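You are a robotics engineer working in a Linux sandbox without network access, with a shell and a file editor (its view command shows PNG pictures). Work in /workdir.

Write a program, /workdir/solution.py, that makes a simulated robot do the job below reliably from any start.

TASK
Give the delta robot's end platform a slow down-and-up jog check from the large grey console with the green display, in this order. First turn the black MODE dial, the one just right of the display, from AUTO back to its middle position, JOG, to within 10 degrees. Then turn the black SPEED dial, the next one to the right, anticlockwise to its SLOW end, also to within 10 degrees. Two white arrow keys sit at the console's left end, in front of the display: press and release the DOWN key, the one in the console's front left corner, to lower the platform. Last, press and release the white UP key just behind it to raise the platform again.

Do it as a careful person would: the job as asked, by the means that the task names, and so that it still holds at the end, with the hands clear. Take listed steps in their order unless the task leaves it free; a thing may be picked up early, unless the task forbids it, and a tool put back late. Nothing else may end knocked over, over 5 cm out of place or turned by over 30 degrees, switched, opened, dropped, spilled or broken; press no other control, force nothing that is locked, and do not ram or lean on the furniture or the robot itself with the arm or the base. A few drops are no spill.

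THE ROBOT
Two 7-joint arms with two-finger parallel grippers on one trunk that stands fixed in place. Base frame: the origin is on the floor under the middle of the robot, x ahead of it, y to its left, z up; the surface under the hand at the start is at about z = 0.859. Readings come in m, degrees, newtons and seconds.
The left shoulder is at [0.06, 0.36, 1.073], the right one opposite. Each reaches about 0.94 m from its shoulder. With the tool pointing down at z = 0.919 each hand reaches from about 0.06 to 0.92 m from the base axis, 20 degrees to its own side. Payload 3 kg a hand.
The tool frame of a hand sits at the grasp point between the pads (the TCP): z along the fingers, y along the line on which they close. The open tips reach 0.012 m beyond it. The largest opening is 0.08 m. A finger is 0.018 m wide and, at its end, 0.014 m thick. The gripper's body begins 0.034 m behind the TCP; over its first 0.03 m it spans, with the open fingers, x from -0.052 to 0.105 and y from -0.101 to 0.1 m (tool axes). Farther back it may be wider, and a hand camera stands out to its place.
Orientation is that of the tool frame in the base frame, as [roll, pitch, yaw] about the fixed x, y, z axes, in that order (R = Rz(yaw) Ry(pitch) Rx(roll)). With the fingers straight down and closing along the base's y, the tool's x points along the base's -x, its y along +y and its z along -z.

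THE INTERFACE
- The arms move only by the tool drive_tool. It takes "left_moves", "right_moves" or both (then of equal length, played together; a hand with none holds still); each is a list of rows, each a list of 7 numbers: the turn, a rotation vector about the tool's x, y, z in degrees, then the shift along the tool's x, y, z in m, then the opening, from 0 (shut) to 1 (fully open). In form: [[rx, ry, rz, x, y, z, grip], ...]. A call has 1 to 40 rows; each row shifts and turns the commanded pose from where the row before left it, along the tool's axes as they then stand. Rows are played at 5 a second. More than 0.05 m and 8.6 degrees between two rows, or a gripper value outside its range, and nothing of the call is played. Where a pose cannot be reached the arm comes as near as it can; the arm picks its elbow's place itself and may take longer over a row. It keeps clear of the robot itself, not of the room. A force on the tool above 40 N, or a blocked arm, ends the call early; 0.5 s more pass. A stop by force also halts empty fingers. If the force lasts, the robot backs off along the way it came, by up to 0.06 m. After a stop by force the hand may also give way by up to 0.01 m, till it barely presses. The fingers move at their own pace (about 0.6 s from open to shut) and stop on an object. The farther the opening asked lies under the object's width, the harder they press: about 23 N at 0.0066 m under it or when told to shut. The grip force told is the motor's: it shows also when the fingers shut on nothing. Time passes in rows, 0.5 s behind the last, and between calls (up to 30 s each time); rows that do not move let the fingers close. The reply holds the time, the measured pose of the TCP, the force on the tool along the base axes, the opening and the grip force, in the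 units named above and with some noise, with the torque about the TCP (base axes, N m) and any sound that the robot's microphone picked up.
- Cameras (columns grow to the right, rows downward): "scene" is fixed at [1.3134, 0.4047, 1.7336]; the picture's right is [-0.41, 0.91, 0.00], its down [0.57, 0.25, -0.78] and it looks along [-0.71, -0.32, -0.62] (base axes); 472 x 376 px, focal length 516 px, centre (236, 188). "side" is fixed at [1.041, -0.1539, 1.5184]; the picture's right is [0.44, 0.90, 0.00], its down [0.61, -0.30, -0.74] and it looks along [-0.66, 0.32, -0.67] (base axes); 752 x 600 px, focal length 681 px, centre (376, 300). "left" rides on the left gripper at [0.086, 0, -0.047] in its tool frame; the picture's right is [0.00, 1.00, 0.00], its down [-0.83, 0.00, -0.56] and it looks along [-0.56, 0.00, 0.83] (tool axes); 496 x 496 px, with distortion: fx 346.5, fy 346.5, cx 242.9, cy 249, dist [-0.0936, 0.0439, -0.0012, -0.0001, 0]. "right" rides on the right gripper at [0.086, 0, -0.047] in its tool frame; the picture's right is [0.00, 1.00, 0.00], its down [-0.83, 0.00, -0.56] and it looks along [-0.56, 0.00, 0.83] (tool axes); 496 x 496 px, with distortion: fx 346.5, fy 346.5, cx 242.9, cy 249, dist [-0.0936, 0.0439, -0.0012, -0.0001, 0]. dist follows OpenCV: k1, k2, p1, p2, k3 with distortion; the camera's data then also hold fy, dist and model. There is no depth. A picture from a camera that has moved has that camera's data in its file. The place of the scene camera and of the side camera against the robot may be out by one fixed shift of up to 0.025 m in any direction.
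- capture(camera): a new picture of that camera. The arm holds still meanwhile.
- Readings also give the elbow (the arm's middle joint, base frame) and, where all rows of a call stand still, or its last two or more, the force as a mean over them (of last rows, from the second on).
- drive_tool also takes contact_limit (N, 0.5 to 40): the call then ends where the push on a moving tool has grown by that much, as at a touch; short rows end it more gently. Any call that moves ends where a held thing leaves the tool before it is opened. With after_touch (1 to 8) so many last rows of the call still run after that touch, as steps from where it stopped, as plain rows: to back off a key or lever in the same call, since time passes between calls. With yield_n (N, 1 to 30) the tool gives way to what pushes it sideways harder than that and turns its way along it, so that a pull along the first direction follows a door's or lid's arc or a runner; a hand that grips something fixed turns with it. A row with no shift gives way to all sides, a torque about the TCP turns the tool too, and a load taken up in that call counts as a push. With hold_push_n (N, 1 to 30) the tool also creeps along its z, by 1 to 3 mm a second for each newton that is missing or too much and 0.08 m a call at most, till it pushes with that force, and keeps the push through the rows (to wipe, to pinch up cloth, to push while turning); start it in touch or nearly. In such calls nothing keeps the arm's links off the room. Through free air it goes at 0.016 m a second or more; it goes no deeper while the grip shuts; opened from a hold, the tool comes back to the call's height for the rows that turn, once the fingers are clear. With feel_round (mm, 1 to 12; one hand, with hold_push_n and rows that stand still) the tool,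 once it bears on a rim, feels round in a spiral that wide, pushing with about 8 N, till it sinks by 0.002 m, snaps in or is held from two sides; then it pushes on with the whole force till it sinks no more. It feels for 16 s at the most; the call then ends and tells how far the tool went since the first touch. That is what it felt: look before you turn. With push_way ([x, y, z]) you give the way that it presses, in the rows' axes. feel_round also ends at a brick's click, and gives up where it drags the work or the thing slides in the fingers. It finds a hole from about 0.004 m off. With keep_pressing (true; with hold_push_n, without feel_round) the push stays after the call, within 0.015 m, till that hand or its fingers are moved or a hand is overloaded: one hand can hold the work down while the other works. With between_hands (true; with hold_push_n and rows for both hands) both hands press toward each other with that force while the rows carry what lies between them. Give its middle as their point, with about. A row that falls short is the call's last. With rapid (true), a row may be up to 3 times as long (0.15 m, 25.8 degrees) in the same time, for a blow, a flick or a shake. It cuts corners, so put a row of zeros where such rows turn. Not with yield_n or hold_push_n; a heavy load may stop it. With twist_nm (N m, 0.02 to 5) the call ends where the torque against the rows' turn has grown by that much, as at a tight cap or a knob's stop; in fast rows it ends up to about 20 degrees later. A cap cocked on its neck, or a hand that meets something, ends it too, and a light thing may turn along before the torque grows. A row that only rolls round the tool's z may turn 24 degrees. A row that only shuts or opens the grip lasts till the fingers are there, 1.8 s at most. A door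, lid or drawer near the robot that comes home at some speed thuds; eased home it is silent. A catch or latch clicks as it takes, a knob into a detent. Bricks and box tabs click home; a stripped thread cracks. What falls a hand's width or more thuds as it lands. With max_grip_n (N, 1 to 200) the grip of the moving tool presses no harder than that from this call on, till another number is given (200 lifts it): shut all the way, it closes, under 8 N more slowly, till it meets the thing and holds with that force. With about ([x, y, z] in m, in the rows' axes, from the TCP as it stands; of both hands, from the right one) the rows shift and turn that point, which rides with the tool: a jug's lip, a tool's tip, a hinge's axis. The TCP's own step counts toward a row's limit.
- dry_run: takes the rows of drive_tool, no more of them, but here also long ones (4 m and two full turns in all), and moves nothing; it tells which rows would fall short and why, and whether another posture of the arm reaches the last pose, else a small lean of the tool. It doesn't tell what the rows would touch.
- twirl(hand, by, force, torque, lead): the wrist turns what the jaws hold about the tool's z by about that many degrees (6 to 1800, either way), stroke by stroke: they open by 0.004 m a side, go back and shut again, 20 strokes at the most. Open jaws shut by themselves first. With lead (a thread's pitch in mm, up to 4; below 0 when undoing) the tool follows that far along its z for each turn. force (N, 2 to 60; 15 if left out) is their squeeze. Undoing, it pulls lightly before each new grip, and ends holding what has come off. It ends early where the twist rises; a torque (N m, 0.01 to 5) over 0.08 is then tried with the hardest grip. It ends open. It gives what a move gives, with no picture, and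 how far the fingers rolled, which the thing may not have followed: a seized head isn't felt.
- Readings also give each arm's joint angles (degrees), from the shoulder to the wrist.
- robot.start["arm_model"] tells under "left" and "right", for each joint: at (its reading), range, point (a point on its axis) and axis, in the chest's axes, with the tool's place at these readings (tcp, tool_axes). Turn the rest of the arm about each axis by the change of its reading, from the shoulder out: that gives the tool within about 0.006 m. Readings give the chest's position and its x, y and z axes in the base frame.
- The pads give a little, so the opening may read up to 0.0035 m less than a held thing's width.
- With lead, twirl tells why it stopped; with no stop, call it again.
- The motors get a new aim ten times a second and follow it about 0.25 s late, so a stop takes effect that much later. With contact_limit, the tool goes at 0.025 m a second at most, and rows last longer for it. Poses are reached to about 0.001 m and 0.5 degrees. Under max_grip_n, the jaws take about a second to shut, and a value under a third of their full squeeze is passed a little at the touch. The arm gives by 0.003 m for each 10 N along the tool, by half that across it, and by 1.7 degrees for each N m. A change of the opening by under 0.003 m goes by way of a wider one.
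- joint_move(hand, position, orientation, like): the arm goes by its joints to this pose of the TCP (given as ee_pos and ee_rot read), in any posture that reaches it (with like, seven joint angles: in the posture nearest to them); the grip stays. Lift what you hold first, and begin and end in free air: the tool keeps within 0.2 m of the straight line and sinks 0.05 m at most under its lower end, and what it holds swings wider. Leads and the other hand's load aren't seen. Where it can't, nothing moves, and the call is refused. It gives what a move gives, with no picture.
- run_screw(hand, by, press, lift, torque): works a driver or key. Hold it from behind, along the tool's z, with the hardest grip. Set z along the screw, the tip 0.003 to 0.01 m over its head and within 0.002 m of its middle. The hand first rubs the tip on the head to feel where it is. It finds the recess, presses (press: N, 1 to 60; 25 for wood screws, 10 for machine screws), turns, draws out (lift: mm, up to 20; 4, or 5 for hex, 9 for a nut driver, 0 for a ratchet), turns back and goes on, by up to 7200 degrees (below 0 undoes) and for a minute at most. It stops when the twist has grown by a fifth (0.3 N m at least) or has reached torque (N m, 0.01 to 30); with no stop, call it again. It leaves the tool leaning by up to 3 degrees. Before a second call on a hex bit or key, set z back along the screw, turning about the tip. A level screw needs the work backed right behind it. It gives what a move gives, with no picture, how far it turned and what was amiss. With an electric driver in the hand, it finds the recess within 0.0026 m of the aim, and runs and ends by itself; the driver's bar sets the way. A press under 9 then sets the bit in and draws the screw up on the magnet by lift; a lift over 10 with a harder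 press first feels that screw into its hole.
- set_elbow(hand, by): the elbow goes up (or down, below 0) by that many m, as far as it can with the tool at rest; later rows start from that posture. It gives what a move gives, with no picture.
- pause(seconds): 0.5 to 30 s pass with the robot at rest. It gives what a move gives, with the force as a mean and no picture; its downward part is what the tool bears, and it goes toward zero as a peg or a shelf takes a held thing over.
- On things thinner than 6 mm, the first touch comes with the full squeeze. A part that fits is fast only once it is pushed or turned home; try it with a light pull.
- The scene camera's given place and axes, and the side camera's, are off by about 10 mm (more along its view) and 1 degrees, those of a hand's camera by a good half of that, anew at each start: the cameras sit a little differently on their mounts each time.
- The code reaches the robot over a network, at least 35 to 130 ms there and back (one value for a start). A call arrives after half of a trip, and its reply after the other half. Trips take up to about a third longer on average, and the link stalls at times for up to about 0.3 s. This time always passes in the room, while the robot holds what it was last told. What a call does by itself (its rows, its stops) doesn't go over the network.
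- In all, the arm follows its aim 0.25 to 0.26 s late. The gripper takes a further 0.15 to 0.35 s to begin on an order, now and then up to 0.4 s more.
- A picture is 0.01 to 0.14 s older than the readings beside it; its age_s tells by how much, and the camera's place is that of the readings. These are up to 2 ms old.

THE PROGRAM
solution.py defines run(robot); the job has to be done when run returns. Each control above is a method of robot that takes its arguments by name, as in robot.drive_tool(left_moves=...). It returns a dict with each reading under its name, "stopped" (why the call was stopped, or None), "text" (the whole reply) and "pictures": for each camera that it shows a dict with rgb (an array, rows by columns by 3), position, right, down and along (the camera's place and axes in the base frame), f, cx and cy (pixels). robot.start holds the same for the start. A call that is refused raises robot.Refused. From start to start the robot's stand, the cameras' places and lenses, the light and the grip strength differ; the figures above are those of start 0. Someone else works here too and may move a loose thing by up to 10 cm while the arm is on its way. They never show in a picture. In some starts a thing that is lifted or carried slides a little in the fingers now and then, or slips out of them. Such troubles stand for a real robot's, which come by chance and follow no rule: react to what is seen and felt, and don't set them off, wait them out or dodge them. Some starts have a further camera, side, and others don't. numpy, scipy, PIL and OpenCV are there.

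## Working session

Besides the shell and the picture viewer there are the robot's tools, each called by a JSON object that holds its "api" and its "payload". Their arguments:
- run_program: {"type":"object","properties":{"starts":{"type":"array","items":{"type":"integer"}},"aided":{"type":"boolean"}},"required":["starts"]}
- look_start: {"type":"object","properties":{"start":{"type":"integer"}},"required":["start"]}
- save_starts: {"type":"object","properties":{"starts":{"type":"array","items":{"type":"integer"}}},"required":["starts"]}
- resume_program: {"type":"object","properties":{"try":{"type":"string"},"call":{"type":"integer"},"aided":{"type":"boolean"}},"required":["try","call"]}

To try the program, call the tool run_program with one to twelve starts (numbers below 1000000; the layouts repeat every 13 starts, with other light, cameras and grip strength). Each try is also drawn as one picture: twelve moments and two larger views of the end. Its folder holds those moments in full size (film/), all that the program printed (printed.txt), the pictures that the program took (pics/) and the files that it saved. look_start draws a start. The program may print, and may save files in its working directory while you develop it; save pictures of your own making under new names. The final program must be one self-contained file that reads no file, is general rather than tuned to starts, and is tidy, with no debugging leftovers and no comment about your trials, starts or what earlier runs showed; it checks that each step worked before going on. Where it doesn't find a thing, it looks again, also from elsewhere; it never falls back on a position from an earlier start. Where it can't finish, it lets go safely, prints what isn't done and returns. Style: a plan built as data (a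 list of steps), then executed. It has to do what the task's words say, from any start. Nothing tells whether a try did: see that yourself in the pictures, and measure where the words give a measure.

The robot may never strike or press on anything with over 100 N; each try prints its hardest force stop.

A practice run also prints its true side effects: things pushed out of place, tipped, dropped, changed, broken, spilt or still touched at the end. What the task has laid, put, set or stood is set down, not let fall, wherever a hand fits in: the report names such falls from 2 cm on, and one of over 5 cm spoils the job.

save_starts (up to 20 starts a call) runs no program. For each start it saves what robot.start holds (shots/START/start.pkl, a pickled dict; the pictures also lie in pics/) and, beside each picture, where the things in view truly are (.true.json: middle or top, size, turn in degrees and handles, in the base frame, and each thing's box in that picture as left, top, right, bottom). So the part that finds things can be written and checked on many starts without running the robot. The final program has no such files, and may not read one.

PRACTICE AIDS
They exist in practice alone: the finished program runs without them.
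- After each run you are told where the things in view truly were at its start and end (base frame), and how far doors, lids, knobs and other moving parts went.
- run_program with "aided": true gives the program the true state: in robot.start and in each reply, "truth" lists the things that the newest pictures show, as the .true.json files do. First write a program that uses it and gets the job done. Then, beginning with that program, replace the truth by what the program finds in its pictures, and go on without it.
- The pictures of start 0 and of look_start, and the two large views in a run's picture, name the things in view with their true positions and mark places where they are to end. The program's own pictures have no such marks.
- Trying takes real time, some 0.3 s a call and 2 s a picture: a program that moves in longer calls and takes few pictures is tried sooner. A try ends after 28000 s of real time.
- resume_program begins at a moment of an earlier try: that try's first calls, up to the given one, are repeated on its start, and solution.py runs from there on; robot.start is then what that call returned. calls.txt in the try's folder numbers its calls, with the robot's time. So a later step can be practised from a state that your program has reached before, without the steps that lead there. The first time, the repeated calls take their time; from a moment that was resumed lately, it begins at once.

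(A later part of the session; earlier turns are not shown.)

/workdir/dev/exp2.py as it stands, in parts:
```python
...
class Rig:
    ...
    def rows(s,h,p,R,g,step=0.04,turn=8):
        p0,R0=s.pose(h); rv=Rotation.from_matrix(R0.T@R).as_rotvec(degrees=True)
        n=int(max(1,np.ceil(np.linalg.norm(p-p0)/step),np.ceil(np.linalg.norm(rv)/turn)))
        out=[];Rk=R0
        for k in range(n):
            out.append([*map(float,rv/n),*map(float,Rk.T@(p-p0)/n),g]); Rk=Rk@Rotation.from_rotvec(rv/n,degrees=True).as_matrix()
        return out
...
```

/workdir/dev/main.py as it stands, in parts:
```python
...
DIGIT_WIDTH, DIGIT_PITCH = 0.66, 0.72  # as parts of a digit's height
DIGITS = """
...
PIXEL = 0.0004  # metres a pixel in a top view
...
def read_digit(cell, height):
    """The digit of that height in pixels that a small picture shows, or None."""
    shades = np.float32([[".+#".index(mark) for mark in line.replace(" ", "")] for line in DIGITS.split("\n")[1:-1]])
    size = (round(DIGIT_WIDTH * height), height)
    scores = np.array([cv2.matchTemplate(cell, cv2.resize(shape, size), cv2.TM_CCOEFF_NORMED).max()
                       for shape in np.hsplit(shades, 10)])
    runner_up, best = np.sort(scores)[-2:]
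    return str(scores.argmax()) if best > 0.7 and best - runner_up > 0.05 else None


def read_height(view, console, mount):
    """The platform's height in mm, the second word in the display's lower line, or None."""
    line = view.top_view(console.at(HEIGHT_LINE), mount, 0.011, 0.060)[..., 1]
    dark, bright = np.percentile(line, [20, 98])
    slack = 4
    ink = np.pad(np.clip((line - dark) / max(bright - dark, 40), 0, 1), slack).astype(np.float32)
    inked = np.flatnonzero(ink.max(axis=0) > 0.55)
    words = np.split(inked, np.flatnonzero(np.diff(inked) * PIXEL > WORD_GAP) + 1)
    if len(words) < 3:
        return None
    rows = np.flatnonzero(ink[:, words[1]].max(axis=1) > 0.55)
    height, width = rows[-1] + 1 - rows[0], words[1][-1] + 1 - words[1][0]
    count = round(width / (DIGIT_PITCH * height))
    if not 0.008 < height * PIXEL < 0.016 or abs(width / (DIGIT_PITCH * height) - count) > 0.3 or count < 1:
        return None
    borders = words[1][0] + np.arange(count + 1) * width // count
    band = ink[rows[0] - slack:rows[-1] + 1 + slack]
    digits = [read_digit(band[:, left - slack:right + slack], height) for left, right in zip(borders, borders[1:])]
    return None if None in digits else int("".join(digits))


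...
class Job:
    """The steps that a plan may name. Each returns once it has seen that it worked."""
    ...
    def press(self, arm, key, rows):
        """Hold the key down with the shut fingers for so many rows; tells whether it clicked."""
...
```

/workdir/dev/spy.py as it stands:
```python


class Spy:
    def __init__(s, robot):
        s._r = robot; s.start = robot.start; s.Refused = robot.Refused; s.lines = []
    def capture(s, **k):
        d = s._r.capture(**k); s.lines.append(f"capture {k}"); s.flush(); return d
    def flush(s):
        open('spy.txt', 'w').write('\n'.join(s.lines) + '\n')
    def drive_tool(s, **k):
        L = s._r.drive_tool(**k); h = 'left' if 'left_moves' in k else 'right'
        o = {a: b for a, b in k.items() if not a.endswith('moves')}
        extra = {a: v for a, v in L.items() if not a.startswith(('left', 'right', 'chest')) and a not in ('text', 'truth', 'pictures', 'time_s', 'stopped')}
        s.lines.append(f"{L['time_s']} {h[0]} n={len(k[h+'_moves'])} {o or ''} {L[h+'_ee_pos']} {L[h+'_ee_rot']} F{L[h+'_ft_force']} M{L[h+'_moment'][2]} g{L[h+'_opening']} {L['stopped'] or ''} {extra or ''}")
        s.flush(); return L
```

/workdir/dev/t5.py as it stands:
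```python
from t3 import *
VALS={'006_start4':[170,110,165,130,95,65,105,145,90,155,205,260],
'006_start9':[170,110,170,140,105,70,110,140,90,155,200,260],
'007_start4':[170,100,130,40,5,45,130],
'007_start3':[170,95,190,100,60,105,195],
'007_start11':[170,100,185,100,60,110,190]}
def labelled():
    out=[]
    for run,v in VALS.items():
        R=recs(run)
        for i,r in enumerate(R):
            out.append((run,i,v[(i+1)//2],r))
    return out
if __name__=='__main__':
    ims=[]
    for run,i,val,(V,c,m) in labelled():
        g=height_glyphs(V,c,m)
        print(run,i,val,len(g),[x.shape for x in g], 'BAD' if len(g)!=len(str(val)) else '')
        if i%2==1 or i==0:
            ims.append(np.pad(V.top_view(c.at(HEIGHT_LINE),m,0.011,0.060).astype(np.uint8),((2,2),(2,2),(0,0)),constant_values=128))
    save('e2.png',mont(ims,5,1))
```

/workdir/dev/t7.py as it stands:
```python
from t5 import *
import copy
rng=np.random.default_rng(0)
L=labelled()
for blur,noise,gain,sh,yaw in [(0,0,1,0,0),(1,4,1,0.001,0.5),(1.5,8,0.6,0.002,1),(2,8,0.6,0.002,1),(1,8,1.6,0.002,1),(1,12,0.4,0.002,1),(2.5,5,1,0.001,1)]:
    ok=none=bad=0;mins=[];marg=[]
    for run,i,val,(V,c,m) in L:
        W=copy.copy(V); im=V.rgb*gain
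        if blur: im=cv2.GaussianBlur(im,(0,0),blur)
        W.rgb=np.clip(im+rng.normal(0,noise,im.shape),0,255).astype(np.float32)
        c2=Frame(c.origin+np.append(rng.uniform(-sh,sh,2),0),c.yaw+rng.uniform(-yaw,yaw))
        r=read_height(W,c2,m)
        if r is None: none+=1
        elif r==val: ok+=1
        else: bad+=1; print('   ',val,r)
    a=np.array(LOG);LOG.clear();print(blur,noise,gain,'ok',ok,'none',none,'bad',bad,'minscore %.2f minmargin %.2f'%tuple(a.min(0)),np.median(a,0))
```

{"api": "run_program", "payload": {"starts": [100,101,102]}}

```text
start 100: the program ran to its end; ended at 111 s after 86 calls; force stops 0; side effects: none; picture: runs/009_start100/film.png
truly, at the start (base frame, m): mode dial middle [0.688, -0.02, 0.873], turned to 90.0 degrees (shut 0.0, open 90.0); speed dial middle [0.688, -0.122, 0.873], turned to 90.0 degrees (shut 0.0, open 90.0); down key middle [0.538, 0.158, 0.867], slid to -0.0 (shut 0.0, open 0.004); up key middle [0.608, 0.158, 0.867], slid to -0.0 (shut 0.0, open 0.004); emergency stop button middle [0.676, -0.218, 0.889], slid to 0.0 (shut 0.0, open 0.008); vacuum switch middle [0.55, -0.218, 0.873], turned to 0.0 degrees (shut 0.0, open 90.0); reset key middle [0.538, -0.14, 0.867], slid to -0.0 (shut 0.0, open 0.004); start key middle [0.602, -0.085, 0.867], slid to -0.0 (shut 0.0, open 0.004); cycle stop key middle [0.538, -0.085, 0.867], slid to -0.0 (shut 0.0, open 0.004); infeed belt switch middle [0.685, -0.383, 0.873], turned to 0.0 degrees (shut 0.0, open 90.0); vision lamp switch middle [0.56, -0.397, 0.873], turned to 90.0 degrees (shut 0.0, open 90.0); turn key middle [0.602, -0.03, 0.867], slid to -0.0 (shut 0.0, open 0.004); home key middle [0.538, -0.03, 0.867], slid to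 -0.0 (shut 0.0, open 0.004); outfeed belt switch middle [0.685, -0.453, 0.873], turned to 0.0 degrees (shut 0.0, open 90.0); jog-left key middle [0.574, 0.108, 0.867], slid to -0.0 (shut 0.0, open 0.004); jog-right key middle [0.574, 0.022, 0.867], slid to -0.0 (shut 0.0, open 0.004)
truly, at the end (base frame, m): mode dial middle [0.688, -0.02, 0.873], turned to 45.2 degrees (shut 0.0, open 90.0); speed dial middle [0.688, -0.122, 0.873], turned to 0.0 degrees (shut 0.0, open 90.0); down key middle [0.538, 0.158, 0.867], slid to -0.0 (shut 0.0, open 0.004); up key middle [0.608, 0.158, 0.867], slid to -0.0 (shut 0.0, open 0.004); vision lamp switch middle [0.56, -0.397, 0.873], turned to 90.0 degrees (shut 0.0, open 90.0); main switch middle [0.56, -0.507, 0.872], turned to 90.0 degrees (shut 0.0, open 90.0); vacuum switch middle [0.55, -0.218, 0.873], turned to 0.0 degrees (shut 0.0, open 90.0); infeed belt switch middle [0.685, -0.383, 0.873], turned to 0.0 degrees (shut 0.0, open 90.0); outfeed belt switch middle [0.685, -0.453, 0.873], turned to 0.0 degrees (shut 0.0, open 90.0); emergency stop button middle [0.676, -0.218, 0.889], slid to 0.0 (shut 0.0, open 0.008); reset key middle [0.538, -0.14, 0.867], slid to -0.0 (shut 0.0, open 0.004); program dial middle [0.685, -0.525, 0.873], turned to 0.0 degrees (shut 0.0, open 90.0); cycle stop key middle [0.538, -0.085, 0.867], slid to -0.0 (shut 0.0, open 0.004); sample tile middle [0.58, 0.45, 0.805], turned -84.0 degrees; start key middle [0.602, -0.085, 0.867], slid to -0.0 (shut 0.0, open 0.004)
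truly, parts that move: mode dial turns from 0 (shut) to 90 (open) degrees: 90 at the start, 44.2 to 90 on the way, 45.2 at the end; speed dial turns from 0 (shut) to 90 (open) degrees: 90 at the start, -0 to 90 on the way, 0 at the end; down key slides from 0 (shut) to 4 (open) mm: -0 at the start, -0 to 4 on the way, -0 at the end; up key slides from 0 (shut) to 4 (open) mm: -0 at the start, -0 to 4 on the way, -0 at the end; emergency stop button slides from 0 (shut) to 8 (open) mm: 0 at the start, 0 to 0 on the way, 0 at the end; vacuum switch turns from 0 (shut) to 90 (open) degrees: 0 at the start, 0 to 0 on the way, 0 at the end; reset key slides from 0 (shut) to 4 (open) mm: -0 at the start, -0 to -0 on the way, -0 at the end; start key slides from 0 (shut) to 4 (open) mm: -0 at the start, -0 to -0 on the way, -0 at the end
find the console: found
turn MODE from AUTO to JOG: the pointer is -0.5 degrees from its mark
turn SPEED to SLOW: the pointer is -0.6 degrees from its mark
lower the platform with DOWN: the platform stands at 105 mm; it began at 170 mm
raise the platform with UP: the platform stands at 180 mm; it began at 170 mm
take the hands clear: both are up and aside
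The jog check is done.

start 101: the program ran to its end; ended at 114 s after 84 calls; force stops 0; side effects: none; picture: runs/009_start101/film.png
truly, at the start (base frame, m): mode dial middle [0.788, -0.07, 0.873], turned to 90.0 degrees (shut 0.0, open 90.0); speed dial middle [0.788, -0.172, 0.873], turned to 90.0 degrees (shut 0.0, open 90.0); down key middle [0.638, 0.108, 0.867], slid to -0.0 (shut 0.0, open 0.004); up key middle [0.708, 0.108, 0.867], slid to -0.0 (shut 0.0, open 0.004); jog-left key middle [0.674, 0.058, 0.867], slid to -0.0 (shut 0.0, open 0.004); out key middle [0.63, 0.015, 0.867], slid to -0.0 (shut 0.0, open 0.004); vacuum switch middle [0.65, -0.268, 0.873], turned to 0.0 degrees (shut 0.0, open 90.0); reset key middle [0.638, -0.19, 0.867], slid to -0.0 (shut 0.0, open 0.004); cycle stop key middle [0.638, -0.135, 0.867], slid to -0.0 (shut 0.0, open 0.004); in key middle [0.716, 0.015, 0.867], slid to -0.0 (shut 0.0, open 0.004); jog-right key middle [0.674, -0.028, 0.867], slid to -0.0 (shut 0.0, open 0.004); emergency stop button middle [0.776, -0.268, 0.889], slid to 0.0 (shut 0.0, open 0.008); start key middle [0.702, -0.135, 0.867], slid to -0.0 (shut 0.0, open 0.004); vision lamp switch middle [0.66, -0.447, 0.873], turned to 90.0 degrees (shut 0.0, open 90.0); home key middle [0.638, -0.08, 0.867], slid to -0.0 (shut 0.0, open 0.004); turn key middle [0.702, -0.08, 0.867], slid to -0.0 (shut 0.0, open 0.004)
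truly, at the end (base frame, m): mode dial middle [0.788, -0.07, 0.873], turned to 44.8 degrees (shut 0.0, open 90.0); speed dial middle [0.788, -0.172, 0.873], turned to 0.0 degrees (shut 0.0, open 90.0); down key middle [0.638, 0.108, 0.867], slid to -0.0 (shut 0.0, open 0.004); up key middle [0.708, 0.108, 0.867], slid to -0.0 (shut 0.0, open 0.004); vision lamp switch middle [0.66, -0.447, 0.873], turned to 90.0 degrees (shut 0.0, open 90.0); vacuum switch middle [0.65, -0.268, 0.873], turned to 0.0 degrees (shut 0.0, open 90.0)
truly, parts that move: mode dial turns from 0 (shut) to 90 (open) degrees: 90 at the start, 44.8 to 90 on the way, 44.8 at the end; speed dial turns from 0 (shut) to 90 (open) degrees: 90 at the start, -0 to 90 on the way, 0 at the end; down key slides from 0 (shut) to 4 (open) mm: -0 at the start, -0 to 4 on the way, -0 at the end; up key slides from 0 (shut) to 4 (open) mm: -0 at the start, -0 to 4 on the way, -0 at the end; jog-left key slides from 0 (shut) to 4 (open) mm: -0 at the start, -0 to -0 on the way, -0 at the end; out key slides from 0 (shut) to 4 (open) mm: -0 at the start, -0 to -0 on the way, -0 at the end; vacuum switch turns from 0 (shut) to 90 (open) degrees: 0 at the start, 0 to 0 on the way, 0 at the end; reset key slides from 0 (shut) to 4 (open) mm: -0 at the start, -0 to -0 on the way, -0 at the end
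find the console: found
turn MODE from AUTO to JOG: the pointer is +0.3 degrees from its mark
turn SPEED to SLOW: the pointer is -0.2 degrees from its mark
lower the platform with DOWN: the platform stands at 105 mm; it began at 170 mm
raise the platform with UP: the platform stands at 175 mm; it began at 170 mm
take the hands clear: both are up and aside
The jog check is done.

start 102: the program ran to its end; ended at 102 s after 83 calls; force stops 0; side effects: none; picture: runs/009_start102/film.png
truly, at the start (base frame, m): mode dial middle [0.738, -0.02, 0.873], turned to 90.0 degrees (shut 0.0, open 90.0); speed dial middle [0.738, -0.122, 0.873], turned to 90.0 degrees (shut 0.0, open 90.0); down key middle [0.588, 0.158, 0.867], slid to -0.0 (shut 0.0, open 0.004); up key middle [0.658, 0.158, 0.867], slid to -0.0 (shut 0.0, open 0.004); emergency stop button middle [0.726, -0.218, 0.889], slid to 0.0 (shut 0.0, open 0.008); vacuum switch middle [0.6, -0.218, 0.873], turned to 0.0 degrees (shut 0.0, open 90.0); jog-left key middle [0.624, 0.108, 0.867], slid to -0.0 (shut 0.0, open 0.004); vision lamp switch middle [0.61, -0.397, 0.873], turned to 90.0 degrees (shut 0.0, open 90.0); out key middle [0.58, 0.065, 0.867], slid to -0.0 (shut 0.0, open 0.004); infeed belt switch middle [0.735, -0.383, 0.873], turned to 0.0 degrees (shut 0.0, open 90.0); reset key middle [0.588, -0.14, 0.867], slid to -0.0 (shut 0.0, open 0.004); in key middle [0.666, 0.065, 0.867], slid to -0.0 (shut 0.0, open 0.004); outfeed belt switch middle [0.735, -0.453, 0.873], turned to 0.0 degrees (shut 0.0, open 90.0); jog-right key middle [0.624, 0.022, 0.867], slid to -0.0 (shut 0.0, open 0.004); start key middle [0.652, -0.085, 0.867], slid to -0.0 (shut 0.0, open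 0.004); cycle stop key middle [0.588, -0.085, 0.867], slid to -0.0 (shut 0.0, open 0.004)
truly, at the end (base frame, m): mode dial middle [0.738, -0.02, 0.873], turned to 45.2 degrees (shut 0.0, open 90.0); speed dial middle [0.738, -0.122, 0.873], turned to 0.0 degrees (shut 0.0, open 90.0); down key middle [0.588, 0.158, 0.867], slid to -0.0 (shut 0.0, open 0.004); up key middle [0.658, 0.158, 0.867], slid to -0.0 (shut 0.0, open 0.004); vision lamp switch middle [0.61, -0.397, 0.873], turned to 90.0 degrees (shut 0.0, open 90.0); main switch middle [0.61, -0.507, 0.872], turned to 90.0 degrees (shut 0.0, open 90.0); vacuum switch middle [0.6, -0.218, 0.873], turned to 0.0 degrees (shut 0.0, open 90.0); sample tile middle [0.63, 0.45, 0.805], turned -84.0 degrees; reset key middle [0.588, -0.14, 0.867], slid to -0.0 (shut 0.0, open 0.004); infeed belt switch middle [0.735, -0.383, 0.873], turned to 0.0 degrees (shut 0.0, open 90.0); outfeed belt switch middle [0.735, -0.453, 0.873], turned to 0.0 degrees (shut 0.0, open 90.0); emergency stop button middle [0.726, -0.218, 0.889], slid to 0.0 (shut 0.0, open 0.008); jog-left key middle [0.624, 0.108, 0.867], slid to -0.0 (shut 0.0, open 0.004); program dial middle [0.735, -0.525, 0.873], turned to 0.0 degrees (shut 0.0, open 90.0); out key middle [0.58, 0.065, 0.867], slid to -0.0 (shut 0.0, open 0.004); cycle stop key middle [0.588, -0.085, 0.867], slid to -0.0 (shut 0.0, open 0.004)
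truly, parts that move: mode dial turns from 0 (shut) to 90 (open) degrees: 90 at the start, 44.3 to 90 on the way, 45.2 at the end; speed dial turns from 0 (shut) to 90 (open) degrees: 90 at the start, -0 to 90 on the way, 0 at the end; down key slides from 0 (shut) to 4 (open) mm: -0 at the start, -0 to 4 on the way, -0 at the end; up key slides from 0 (shut) to 4 (open) mm: -0 at the start, -0 to 4 on the way, -0 at the end; emergency stop button slides from 0 (shut) to 8 (open) mm: 0 at the start, 0 to 0 on the way, 0 at the end; vacuum switch turns from 0 (shut) to 90 (open) degrees: 0 at the start, 0 to 0 on the way, 0 at the end; jog-left key slides from 0 (shut) to 4 (open) mm: -0 at the start, -0 to -0 on the way, -0 at the end; vision lamp switch turns from 0 (shut) to 90 (open) degrees: 90 at the start, 90 to 90 on the way, 90 at the end
find the console: found
turn MODE from AUTO to JOG: the pointer is -0.7 degrees from its mark
turn SPEED to SLOW: the pointer is -0.3 degrees from its mark
lower the platform with DOWN: the platform stands at 110 mm; it began at 170 mm
raise the platform with UP: the platform stands at 170 mm; it began at 170 mm
take the hands clear: both are up and aside
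The jog check is done.
```

View /workdir/runs/009_start101/film.png

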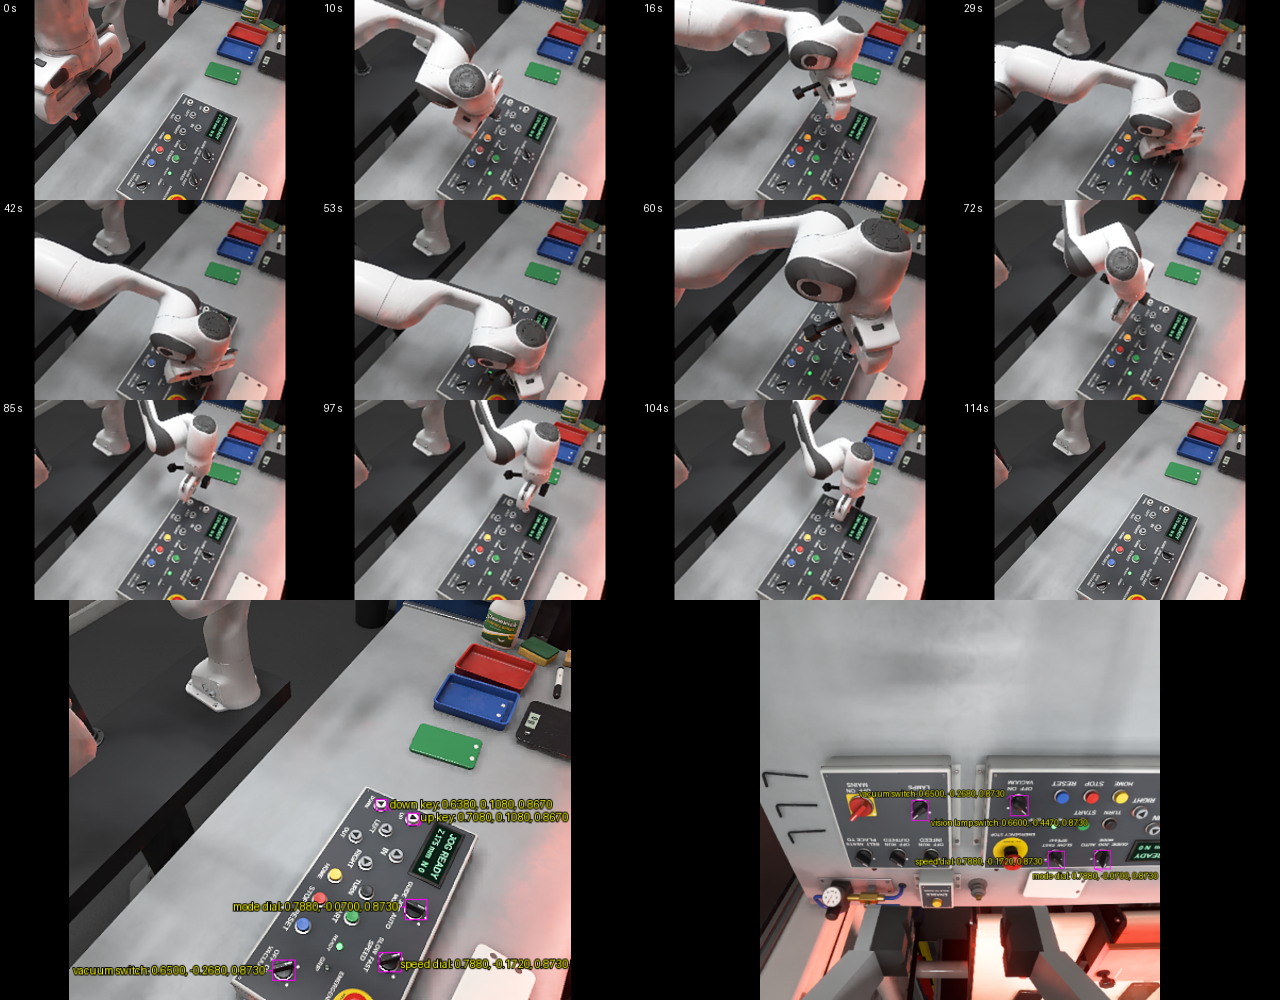

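```bash
cd /workdir/runs/009_start101; ls . pics film; cut -c1-170 calls.txt | head -90
```

```text
.:
calls.txt
film
film.png
pics
printed.txt
solution.py

film:
00_0s.png
01_10s.png
02_16s.png
03_29s.png
04_42s.png
05_53s.png
06_60s.png
07_72s.png
08_85s.png
09_97s.png
10_104s.png
11_114s.png

pics:
000_left.json
000_left.png
000_right.json
000_right.png
000_scene.json
000_scene.png
000_side.json
000_side.png
004_right.json
004_right.png
008_right.json
008_right.png
012_right.json
012_right.png
015_right.json
015_right.png
019_right.json
019_right.png
022_right.json
022_right.png
035_right.json
035_right.png
038_right.json
038_right.png
051_right.json
051_right.png
058_left.json
058_left.png
061_left.json
061_left.png
065_left.json
065_left.png
068_left.json
068_left.png
072_left.json
072_left.png
075_left.json
075_left.png
079_left.json
079_left.png
087_left.json
087_left.png
091_left.json
091_left.png
099_left.json
099_left.png
1 1.9 s drive_tool
2 4.1 s drive_tool
3 5.0 s drive_tool
4 5.1 s capture
5 7.1 s drive_tool
6 8.0 s drive_tool
7 8.1 s capture
8 10.2 s drive_tool
9 11.0 s drive_tool
10 11.1 s capture
11 13.3 s drive_tool
12 14.2 s drive_tool
13 14.3 s capture
14 16.4 s drive_tool
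15 17.2 s drive_tool
16 17.3 s capture
17 20.0 s drive_tool
18 20.8 s drive_tool
19 20.9 s capture
20 22.9 s drive_tool
21 24.9 s drive_tool
22 25.7 s drive_tool
23 29.3 s drive_tool
24 32.3 s drive_tool
25 34.0 s drive_tool
26 35.4 s drive_tool
27 36.2 s drive_tool
28 37.1 s drive_tool
29 37.2 s capture
30 38.7 s drive_tool
31 39.5 s drive_tool
32 39.7 s capture
33 41.6 s drive_tool
34 43.4 s drive_tool
35 44.3 s drive_tool
36 47.3 s drive_tool
37 52.5 s drive_tool
38 54.2 s drive_tool
39 55.6 s drive_tool
40 56.5 s drive_tool
41 57.3 s drive_tool
42 57.4 s capture
43 60.2 s drive_tool
44 63.3 s drive_tool
45 66.3 s drive_tool
46 67.2 s drive_tool
47 67.3 s capture
48 69.3 s drive_tool
49 70.2 s drive_tool
50 70.3 s capture
51 72.4 s drive_tool
52 73.2 s drive_tool
53 73.3 s capture
54 75.5 s drive_tool
55 76.4 s drive_tool
56 76.5 s capture
57 78.7 s drive_tool
58 79.5 s drive_tool
59 79.6 s capture
60 82.2 s drive_tool
61 83.0 s drive_tool
62 83.2 s capture
63 84.8 s drive_tool
64 85.6 s drive_tool
65 85.7 s capture
66 86.7 s drive_tool
67 88.5 s drive_tool
68 90.8 s drive_tool
69 92.4 s drive_tool
70 94.0 s drive_tool
71 94.9 s drive_tool
72 95.0 s capture
73 96.8 s drive_tool
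74 98.4 s drive_tool
75 98.6 s capture
76 99.6 s drive_tool
77 101.4 s drive_tool
78 103.9 s drive_tool
79 105.3 s drive_tool
80 106.3 s drive_tool
81 107.2 s drive_tool
82 107.3 s capture
83 109.7 s drive_tool
84 114.0 s drive_tool
```

```bash
cd /workdir/dev; python - <<'EOF'
s=open('main.py').read()
def swap(old,new):
    global s
    assert s.count(old)==1,(s.count(old),old)
    s=s.replace(old,new)
swap('''    shades = np.float32([[".+#".index(mark) for mark in line.replace(" ", "")] for line in DIGITS.split("\\n")[1:-1]])
''','''    marks = np.array([list("".join(line.split())) for line in DIGITS.strip().splitlines()])
    shades = np.float32((marks == "#") + 0.5 * (marks == "+"))
''')
a=s.index('    count = round(width / (DIGIT_PITCH * height))'); b=s.index('    return None if None in digits')
s=s[:a]+'''    length = width / (DIGIT_PITCH * height)
    count = max(round(length), 1)
    if not 0.008 < height * PIXEL < 0.016 or abs(length - count) > 0.3:
        return None
    borders = words[1][0] + np.arange(count + 1) * width // count
    band = ink[rows[0] - slack:rows[-1] + 1 + slack]
    digits = [read_digit(band[:, left - slack:right + slack], height)
              for left, right in zip(borders, borders[1:])]
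'''+s[b:]
open('main.py','w').write(s)
t=open('t7.py').read()
t=t[:t.index('    a=np.array(LOG)')]+"    print(blur,noise,gain,'ok',ok,'none',none,'bad',bad)\n"
open('t7.py','w').write(t)
EOF
python t7.py
cat > exp6.py <<'EOF'
_run=run
def run(robot):
    x=robot.start['truth']; m=[t for t in x if t['name']=='mode dial'][0]['pivot']
    case={69:'search',74:'faults',79:'giveup'}[round(m[0]*100)]
    print('CASE',case)
    robot=Spy(robot); G=globals(); n={'spot':0,'twist':0,'press':0}
    if case=='search':
        # every picture up to the last lookout is taken as blank; the display is taken as unreadable
        spot=spot_console; total=2*len(robot.start['pictures'])+8
        def spot2(view):
            n['spot']+=1; c=spot(view)
            if n['spot']<=total: print(n['spot'],None if c is None else c.origin.round(3),end='; ')
            return None if n['spot']<=total else c
        G['spot_console']=spot2; G['read_height']=lambda *a:None
    if case=='faults':
        twist=Job.twist; press=Job.press
        def twist2(self,arm,dial,bearing,goal):
            n['twist']+=1
            return twist(self,arm,dial,bearing,bearing+(goal-bearing)*0.5 if n['twist']==2 else goal)
        def press2(self,arm,key,rows):
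            n['press']+=1; print('rows',rows)
            return press(self,arm,key,{1:1,2:14}.get(n['press'],rows))
        Job.twist=twist2; Job.press=press2
    if case=='giveup':
        G['confirm_key']=lambda *a:None
    _run(robot)
EOF
cat main.py spy.py exp6.py > ../solution.py
```

```text
0 0 1 ok 80 none 0 bad 0
1 4 1 ok 80 none 0 bad 0
1.5 8 0.6 ok 75 none 5 bad 0
2 8 0.6 ok 62 none 18 bad 0
1 8 1.6 ok 65 none 15 bad 0
1 12 0.4 ok 73 none 7 bad 0
2.5 5 1 ok 22 none 58 bad 0
```

{"api": "run_program", "payload": {"starts": [100,101,102], "aided": true}}

```text
start 100: the program ran to its end; ended at 161 s after 145 calls; force stops 0; side effects: none; picture: runs/010_start100/film.png
truly, at the start (base frame, m): mode dial middle [0.688, -0.02, 0.873], turned to 90.0 degrees (shut 0.0, open 90.0); speed dial middle [0.688, -0.122, 0.873], turned to 90.0 degrees (shut 0.0, open 90.0); down key middle [0.538, 0.158, 0.867], slid to -0.0 (shut 0.0, open 0.004); up key middle [0.608, 0.158, 0.867], slid to -0.0 (shut 0.0, open 0.004); emergency stop button middle [0.676, -0.218, 0.889], slid to 0.0 (shut 0.0, open 0.008); vacuum switch middle [0.55, -0.218, 0.873], turned to 0.0 degrees (shut 0.0, open 90.0); reset key middle [0.538, -0.14, 0.867], slid to -0.0 (shut 0.0, open 0.004); start key middle [0.602, -0.085, 0.867], slid to -0.0 (shut 0.0, open 0.004); cycle stop key middle [0.538, -0.085, 0.867], slid to -0.0 (shut 0.0, open 0.004); infeed belt switch middle [0.685, -0.383, 0.873], turned to 0.0 degrees (shut 0.0, open 90.0); vision lamp switch middle [0.56, -0.397, 0.873], turned to 90.0 degrees (shut 0.0, open 90.0); turn key middle [0.602, -0.03, 0.867], slid to -0.0 (shut 0.0, open 0.004); home key middle [0.538, -0.03, 0.867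], slid to -0.0 (shut 0.0, open 0.004); outfeed belt switch middle [0.685, -0.453, 0.873], turned to 0.0 degrees (shut 0.0, open 90.0); jog-left key middle [0.574, 0.108, 0.867], slid to -0.0 (shut 0.0, open 0.004); jog-right key middle [0.574, 0.022, 0.867], slid to -0.0 (shut 0.0, open 0.004)
truly, at the end (base frame, m): mode dial middle [0.688, -0.02, 0.873], turned to 45.2 degrees (shut 0.0, open 90.0); speed dial middle [0.688, -0.122, 0.873], turned to -0.0 degrees (shut 0.0, open 90.0); down key middle [0.538, 0.158, 0.867], slid to -0.0 (shut 0.0, open 0.004); up key middle [0.608, 0.158, 0.867], slid to -0.0 (shut 0.0, open 0.004); vision lamp switch middle [0.56, -0.397, 0.873], turned to 90.0 degrees (shut 0.0, open 90.0); main switch middle [0.56, -0.507, 0.872], turned to 90.0 degrees (shut 0.0, open 90.0); vacuum switch middle [0.55, -0.218, 0.873], turned to 0.0 degrees (shut 0.0, open 90.0); infeed belt switch middle [0.685, -0.383, 0.873], turned to 0.0 degrees (shut 0.0, open 90.0); outfeed belt switch middle [0.685, -0.453, 0.873], turned to 0.0 degrees (shut 0.0, open 90.0); reset key middle [0.538, -0.14, 0.867], slid to -0.0 (shut 0.0, open 0.004); emergency stop button middle [0.676, -0.218, 0.889], slid to 0.0 (shut 0.0, open 0.008); program dial middle [0.685, -0.525, 0.873], turned to 0.0 degrees (shut 0.0, open 90.0); cycle stop key middle [0.538, -0.085, 0.867], slid to -0.0 (shut 0.0, open 0.004); sample tile middle [0.58, 0.45, 0.805], turned -84.0 degrees; start key middle [0.602, -0.085, 0.867], slid to -0.0 (shut 0.0, open 0.004)
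truly, parts that move: mode dial turns from 0 (shut) to 90 (open) degrees: 90 at the start, 44.4 to 90 on the way, 45.2 at the end; speed dial turns from 0 (shut) to 90 (open) degrees: 90 at the start, -0 to 90 on the way, -0 at the end; down key slides from 0 (shut) to 4 (open) mm: -0 at the start, -0 to 4 on the way, -0 at the end; up key slides from 0 (shut) to 4 (open) mm: -0 at the start, -0 to 4 on the way, -0 at the end; emergency stop button slides from 0 (shut) to 8 (open) mm: 0 at the start, 0 to 0 on the way, 0 at the end; vacuum switch turns from 0 (shut) to 90 (open) degrees: 0 at the start, 0 to 0 on the way, 0 at the end; reset key slides from 0 (shut) to 4 (open) mm: -0 at the start, -0 to -0 on the way, -0 at the end; start key slides from 0 (shut) to 4 (open) mm: -0 at the start, -0 to -0 on the way, -0 at the end
CASE search
1 [ 0.686 -0.019  0.865]; 2 None; 3 [ 0.692 -0.044  0.881]; 4 [ 0.688 -0.021  0.869]; 5 [ 0.692 -0.044  0.881]; 6 None; 7 None; 8 [ 0.688 -0.02   0.87 ]; 9 [ 0.686 -0.02   0.864]; 10 [ 0.686 -0.018  0.863]; 11 None; 12 [ 0.689 -0.017  0.858]; 13 [ 0.695 -0.022  0.856]; 14 [ 0.696 -0.03   0.84 ]; 15 None; 16 None; find the console did not work: no picture shows the console
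find the console: found
turn MODE from AUTO to JOG: the pointer is -0.6 degrees from its mark
turn SPEED to SLOW: the pointer is -0.3 degrees from its mark
lower the platform with DOWN: the key clicked; the display is not to be read
raise the platform with UP: the key clicked; the display is not to be read
take the hands clear: both are up and aside
The jog check is done.

start 101: the program ran to its end; ended at 171 s after 143 calls; force stops 0; side effects: none; picture: runs/010_start101/film.png
truly, at the start (base frame, m): mode dial middle [0.788, -0.07, 0.873], turned to 90.0 degrees (shut 0.0, open 90.0); speed dial middle [0.788, -0.172, 0.873], turned to 90.0 degrees (shut 0.0, open 90.0); down key middle [0.638, 0.108, 0.867], slid to -0.0 (shut 0.0, open 0.004); up key middle [0.708, 0.108, 0.867], slid to -0.0 (shut 0.0, open 0.004); jog-left key middle [0.674, 0.058, 0.867], slid to -0.0 (shut 0.0, open 0.004); out key middle [0.63, 0.015, 0.867], slid to -0.0 (shut 0.0, open 0.004); vacuum switch middle [0.65, -0.268, 0.873], turned to 0.0 degrees (shut 0.0, open 90.0); reset key middle [0.638, -0.19, 0.867], slid to -0.0 (shut 0.0, open 0.004); cycle stop key middle [0.638, -0.135, 0.867], slid to -0.0 (shut 0.0, open 0.004); in key middle [0.716, 0.015, 0.867], slid to -0.0 (shut 0.0, open 0.004); jog-right key middle [0.674, -0.028, 0.867], slid to -0.0 (shut 0.0, open 0.004); emergency stop button middle [0.776, -0.268, 0.889], slid to 0.0 (shut 0.0, open 0.008); start key middle [0.702, -0.135, 0.867], slid to -0.0 (shut 0.0, open 0.004); vision lamp switch middle [0.66, -0.447, 0.873], turned to 90.0 degrees (shut 0.0, open 90.0); home key middle [0.638, -0.08, 0.867], slid to -0.0 (shut 0.0, open 0.004); turn key middle [0.702, -0.08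, 0.867], slid to -0.0 (shut 0.0, open 0.004)
truly, at the end (base frame, m): mode dial middle [0.788, -0.07, 0.873], turned to 44.8 degrees (shut 0.0, open 90.0); speed dial middle [0.788, -0.172, 0.873], turned to 0.0 degrees (shut 0.0, open 90.0); down key middle [0.638, 0.108, 0.867], slid to -0.0 (shut 0.0, open 0.004); up key middle [0.708, 0.108, 0.867], slid to -0.0 (shut 0.0, open 0.004); vision lamp switch middle [0.66, -0.447, 0.873], turned to 90.0 degrees (shut 0.0, open 90.0); vacuum switch middle [0.65, -0.268, 0.873], turned to 0.0 degrees (shut 0.0, open 90.0)
truly, parts that move: mode dial turns from 0 (shut) to 90 (open) degrees: 90 at the start, 44.7 to 90 on the way, 44.8 at the end; speed dial turns from 0 (shut) to 90 (open) degrees: 90 at the start, 0 to 90 on the way, 0 at the end; down key slides from 0 (shut) to 4 (open) mm: -0 at the start, -0 to -0 on the way, -0 at the end; up key slides from 0 (shut) to 4 (open) mm: -0 at the start, -0 to -0 on the way, -0 at the end; jog-left key slides from 0 (shut) to 4 (open) mm: -0 at the start, -0 to -0 on the way, -0 at the end; out key slides from 0 (shut) to 4 (open) mm: -0 at the start, -0 to -0 on the way, -0 at the end; vacuum switch turns from 0 (shut) to 90 (open) degrees: 0 at the start, 0 to 0 on the way, 0 at the end; reset key slides from 0 (shut) to 4 (open) mm: -0 at the start, -0 to -0 on the way, -0 at the end
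CASE giveup
find the console: found
turn MODE from AUTO to JOG: the pointer is -0.3 degrees from its mark
turn SPEED to SLOW: the pointer is -0.5 degrees from its mark
lower the platform with DOWN did not work: the key is not to be seen
lower the platform with DOWN did not work: the key is not to be seen
lower the platform with DOWN did not work: the key is not to be seen
Not done: lower the platform with DOWN; raise the platform with UP; take the hands clear

start 102: the program ran to its end; ended at 172 s after 144 calls; force stops 0; side effects: none; picture: runs/010_start102/film.png
truly, at the start (base frame, m): mode dial middle [0.738, -0.02, 0.873], turned to 90.0 degrees (shut 0.0, open 90.0); speed dial middle [0.738, -0.122, 0.873], turned to 90.0 degrees (shut 0.0, open 90.0); down key middle [0.588, 0.158, 0.867], slid to -0.0 (shut 0.0, open 0.004); up key middle [0.658, 0.158, 0.867], slid to -0.0 (shut 0.0, open 0.004); emergency stop button middle [0.726, -0.218, 0.889], slid to 0.0 (shut 0.0, open 0.008); vacuum switch middle [0.6, -0.218, 0.873], turned to 0.0 degrees (shut 0.0, open 90.0); jog-left key middle [0.624, 0.108, 0.867], slid to -0.0 (shut 0.0, open 0.004); vision lamp switch middle [0.61, -0.397, 0.873], turned to 90.0 degrees (shut 0.0, open 90.0); out key middle [0.58, 0.065, 0.867], slid to -0.0 (shut 0.0, open 0.004); infeed belt switch middle [0.735, -0.383, 0.873], turned to 0.0 degrees (shut 0.0, open 90.0); reset key middle [0.588, -0.14, 0.867], slid to -0.0 (shut 0.0, open 0.004); in key middle [0.666, 0.065, 0.867], slid to -0.0 (shut 0.0, open 0.004); outfeed belt switch middle [0.735, -0.453, 0.873], turned to 0.0 degrees (shut 0.0, open 90.0); jog-right key middle [0.624, 0.022, 0.867], slid to -0.0 (shut 0.0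, open 0.004); start key middle [0.652, -0.085, 0.867], slid to -0.0 (shut 0.0, open 0.004); cycle stop key middle [0.588, -0.085, 0.867], slid to -0.0 (shut 0.0, open 0.004)
truly, at the end (base frame, m): mode dial middle [0.738, -0.02, 0.873], turned to 44.9 degrees (shut 0.0, open 90.0); speed dial middle [0.738, -0.122, 0.873], turned to 0.0 degrees (shut 0.0, open 90.0); down key middle [0.588, 0.158, 0.867], slid to -0.0 (shut 0.0, open 0.004); up key middle [0.658, 0.158, 0.867], slid to -0.0 (shut 0.0, open 0.004); vision lamp switch middle [0.61, -0.397, 0.873], turned to 90.0 degrees (shut 0.0, open 90.0); main switch middle [0.61, -0.507, 0.872], turned to 90.0 degrees (shut 0.0, open 90.0); vacuum switch middle [0.6, -0.218, 0.873], turned to 0.0 degrees (shut 0.0, open 90.0); sample tile middle [0.63, 0.45, 0.805], turned -84.0 degrees; infeed belt switch middle [0.735, -0.383, 0.873], turned to 0.0 degrees (shut 0.0, open 90.0); reset key middle [0.588, -0.14, 0.867], slid to -0.0 (shut 0.0, open 0.004); outfeed belt switch middle [0.735, -0.453, 0.873], turned to 0.0 degrees (shut 0.0, open 90.0); emergency stop button middle [0.726, -0.218, 0.889], slid to 0.0 (shut 0.0, open 0.008); jog-left key middle [0.624, 0.108, 0.867], slid to -0.0 (shut 0.0, open 0.004); program dial middle [0.735, -0.525, 0.873], turned to 0.0 degrees (shut 0.0, open 90.0); out key middle [0.58, 0.065, 0.867], slid to -0.0 (shut 0.0, open 0.004); cycle stop key middle [0.588, -0.085, 0.867], slid to -0.0 (shut 0.0, open 0.004)
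truly, parts that move: mode dial turns from 0 (shut) to 90 (open) degrees: 90 at the start, 44.9 to 90 on the way, 44.9 at the end; speed dial turns from 0 (shut) to 90 (open) degrees: 90 at the start, -0 to 90 on the way, 0 at the end; down key slides from 0 (shut) to 4 (open) mm: -0 at the start, -0 to 4 on the way, -0 at the end; up key slides from 0 (shut) to 4 (open) mm: -0 at the start, -0 to 4 on the way, -0 at the end; emergency stop button slides from 0 (shut) to 8 (open) mm: 0 at the start, 0 to 0 on the way, 0 at the end; vacuum switch turns from 0 (shut) to 90 (open) degrees: 0 at the start, 0 to 0 on the way, 0 at the end; jog-left key slides from 0 (shut) to 4 (open) mm: -0 at the start, -0 to -0 on the way, -0 at the end; vision lamp switch turns from 0 (shut) to 90 (open) degrees: 90 at the start, 90 to 90 on the way, 90 at the end
CASE faults
find the console: found
turn MODE from AUTO to JOG: the pointer is +0.3 degrees from its mark
turn SPEED to SLOW did not work: the pointer is -44 degrees from its mark
turn SPEED to SLOW: the pointer is -0.2 degrees from its mark
rows 8
lower the platform with DOWN did not work: the platform stands at 170 mm; it began at 170 mm
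rows 8
lower the platform with DOWN: the platform stands at 65 mm; it began at 170 mm
rows 13
raise the platform with UP: the platform stands at 165 mm; it began at 170 mm
take the hands clear: both are up and aside
The jog check is done.
```

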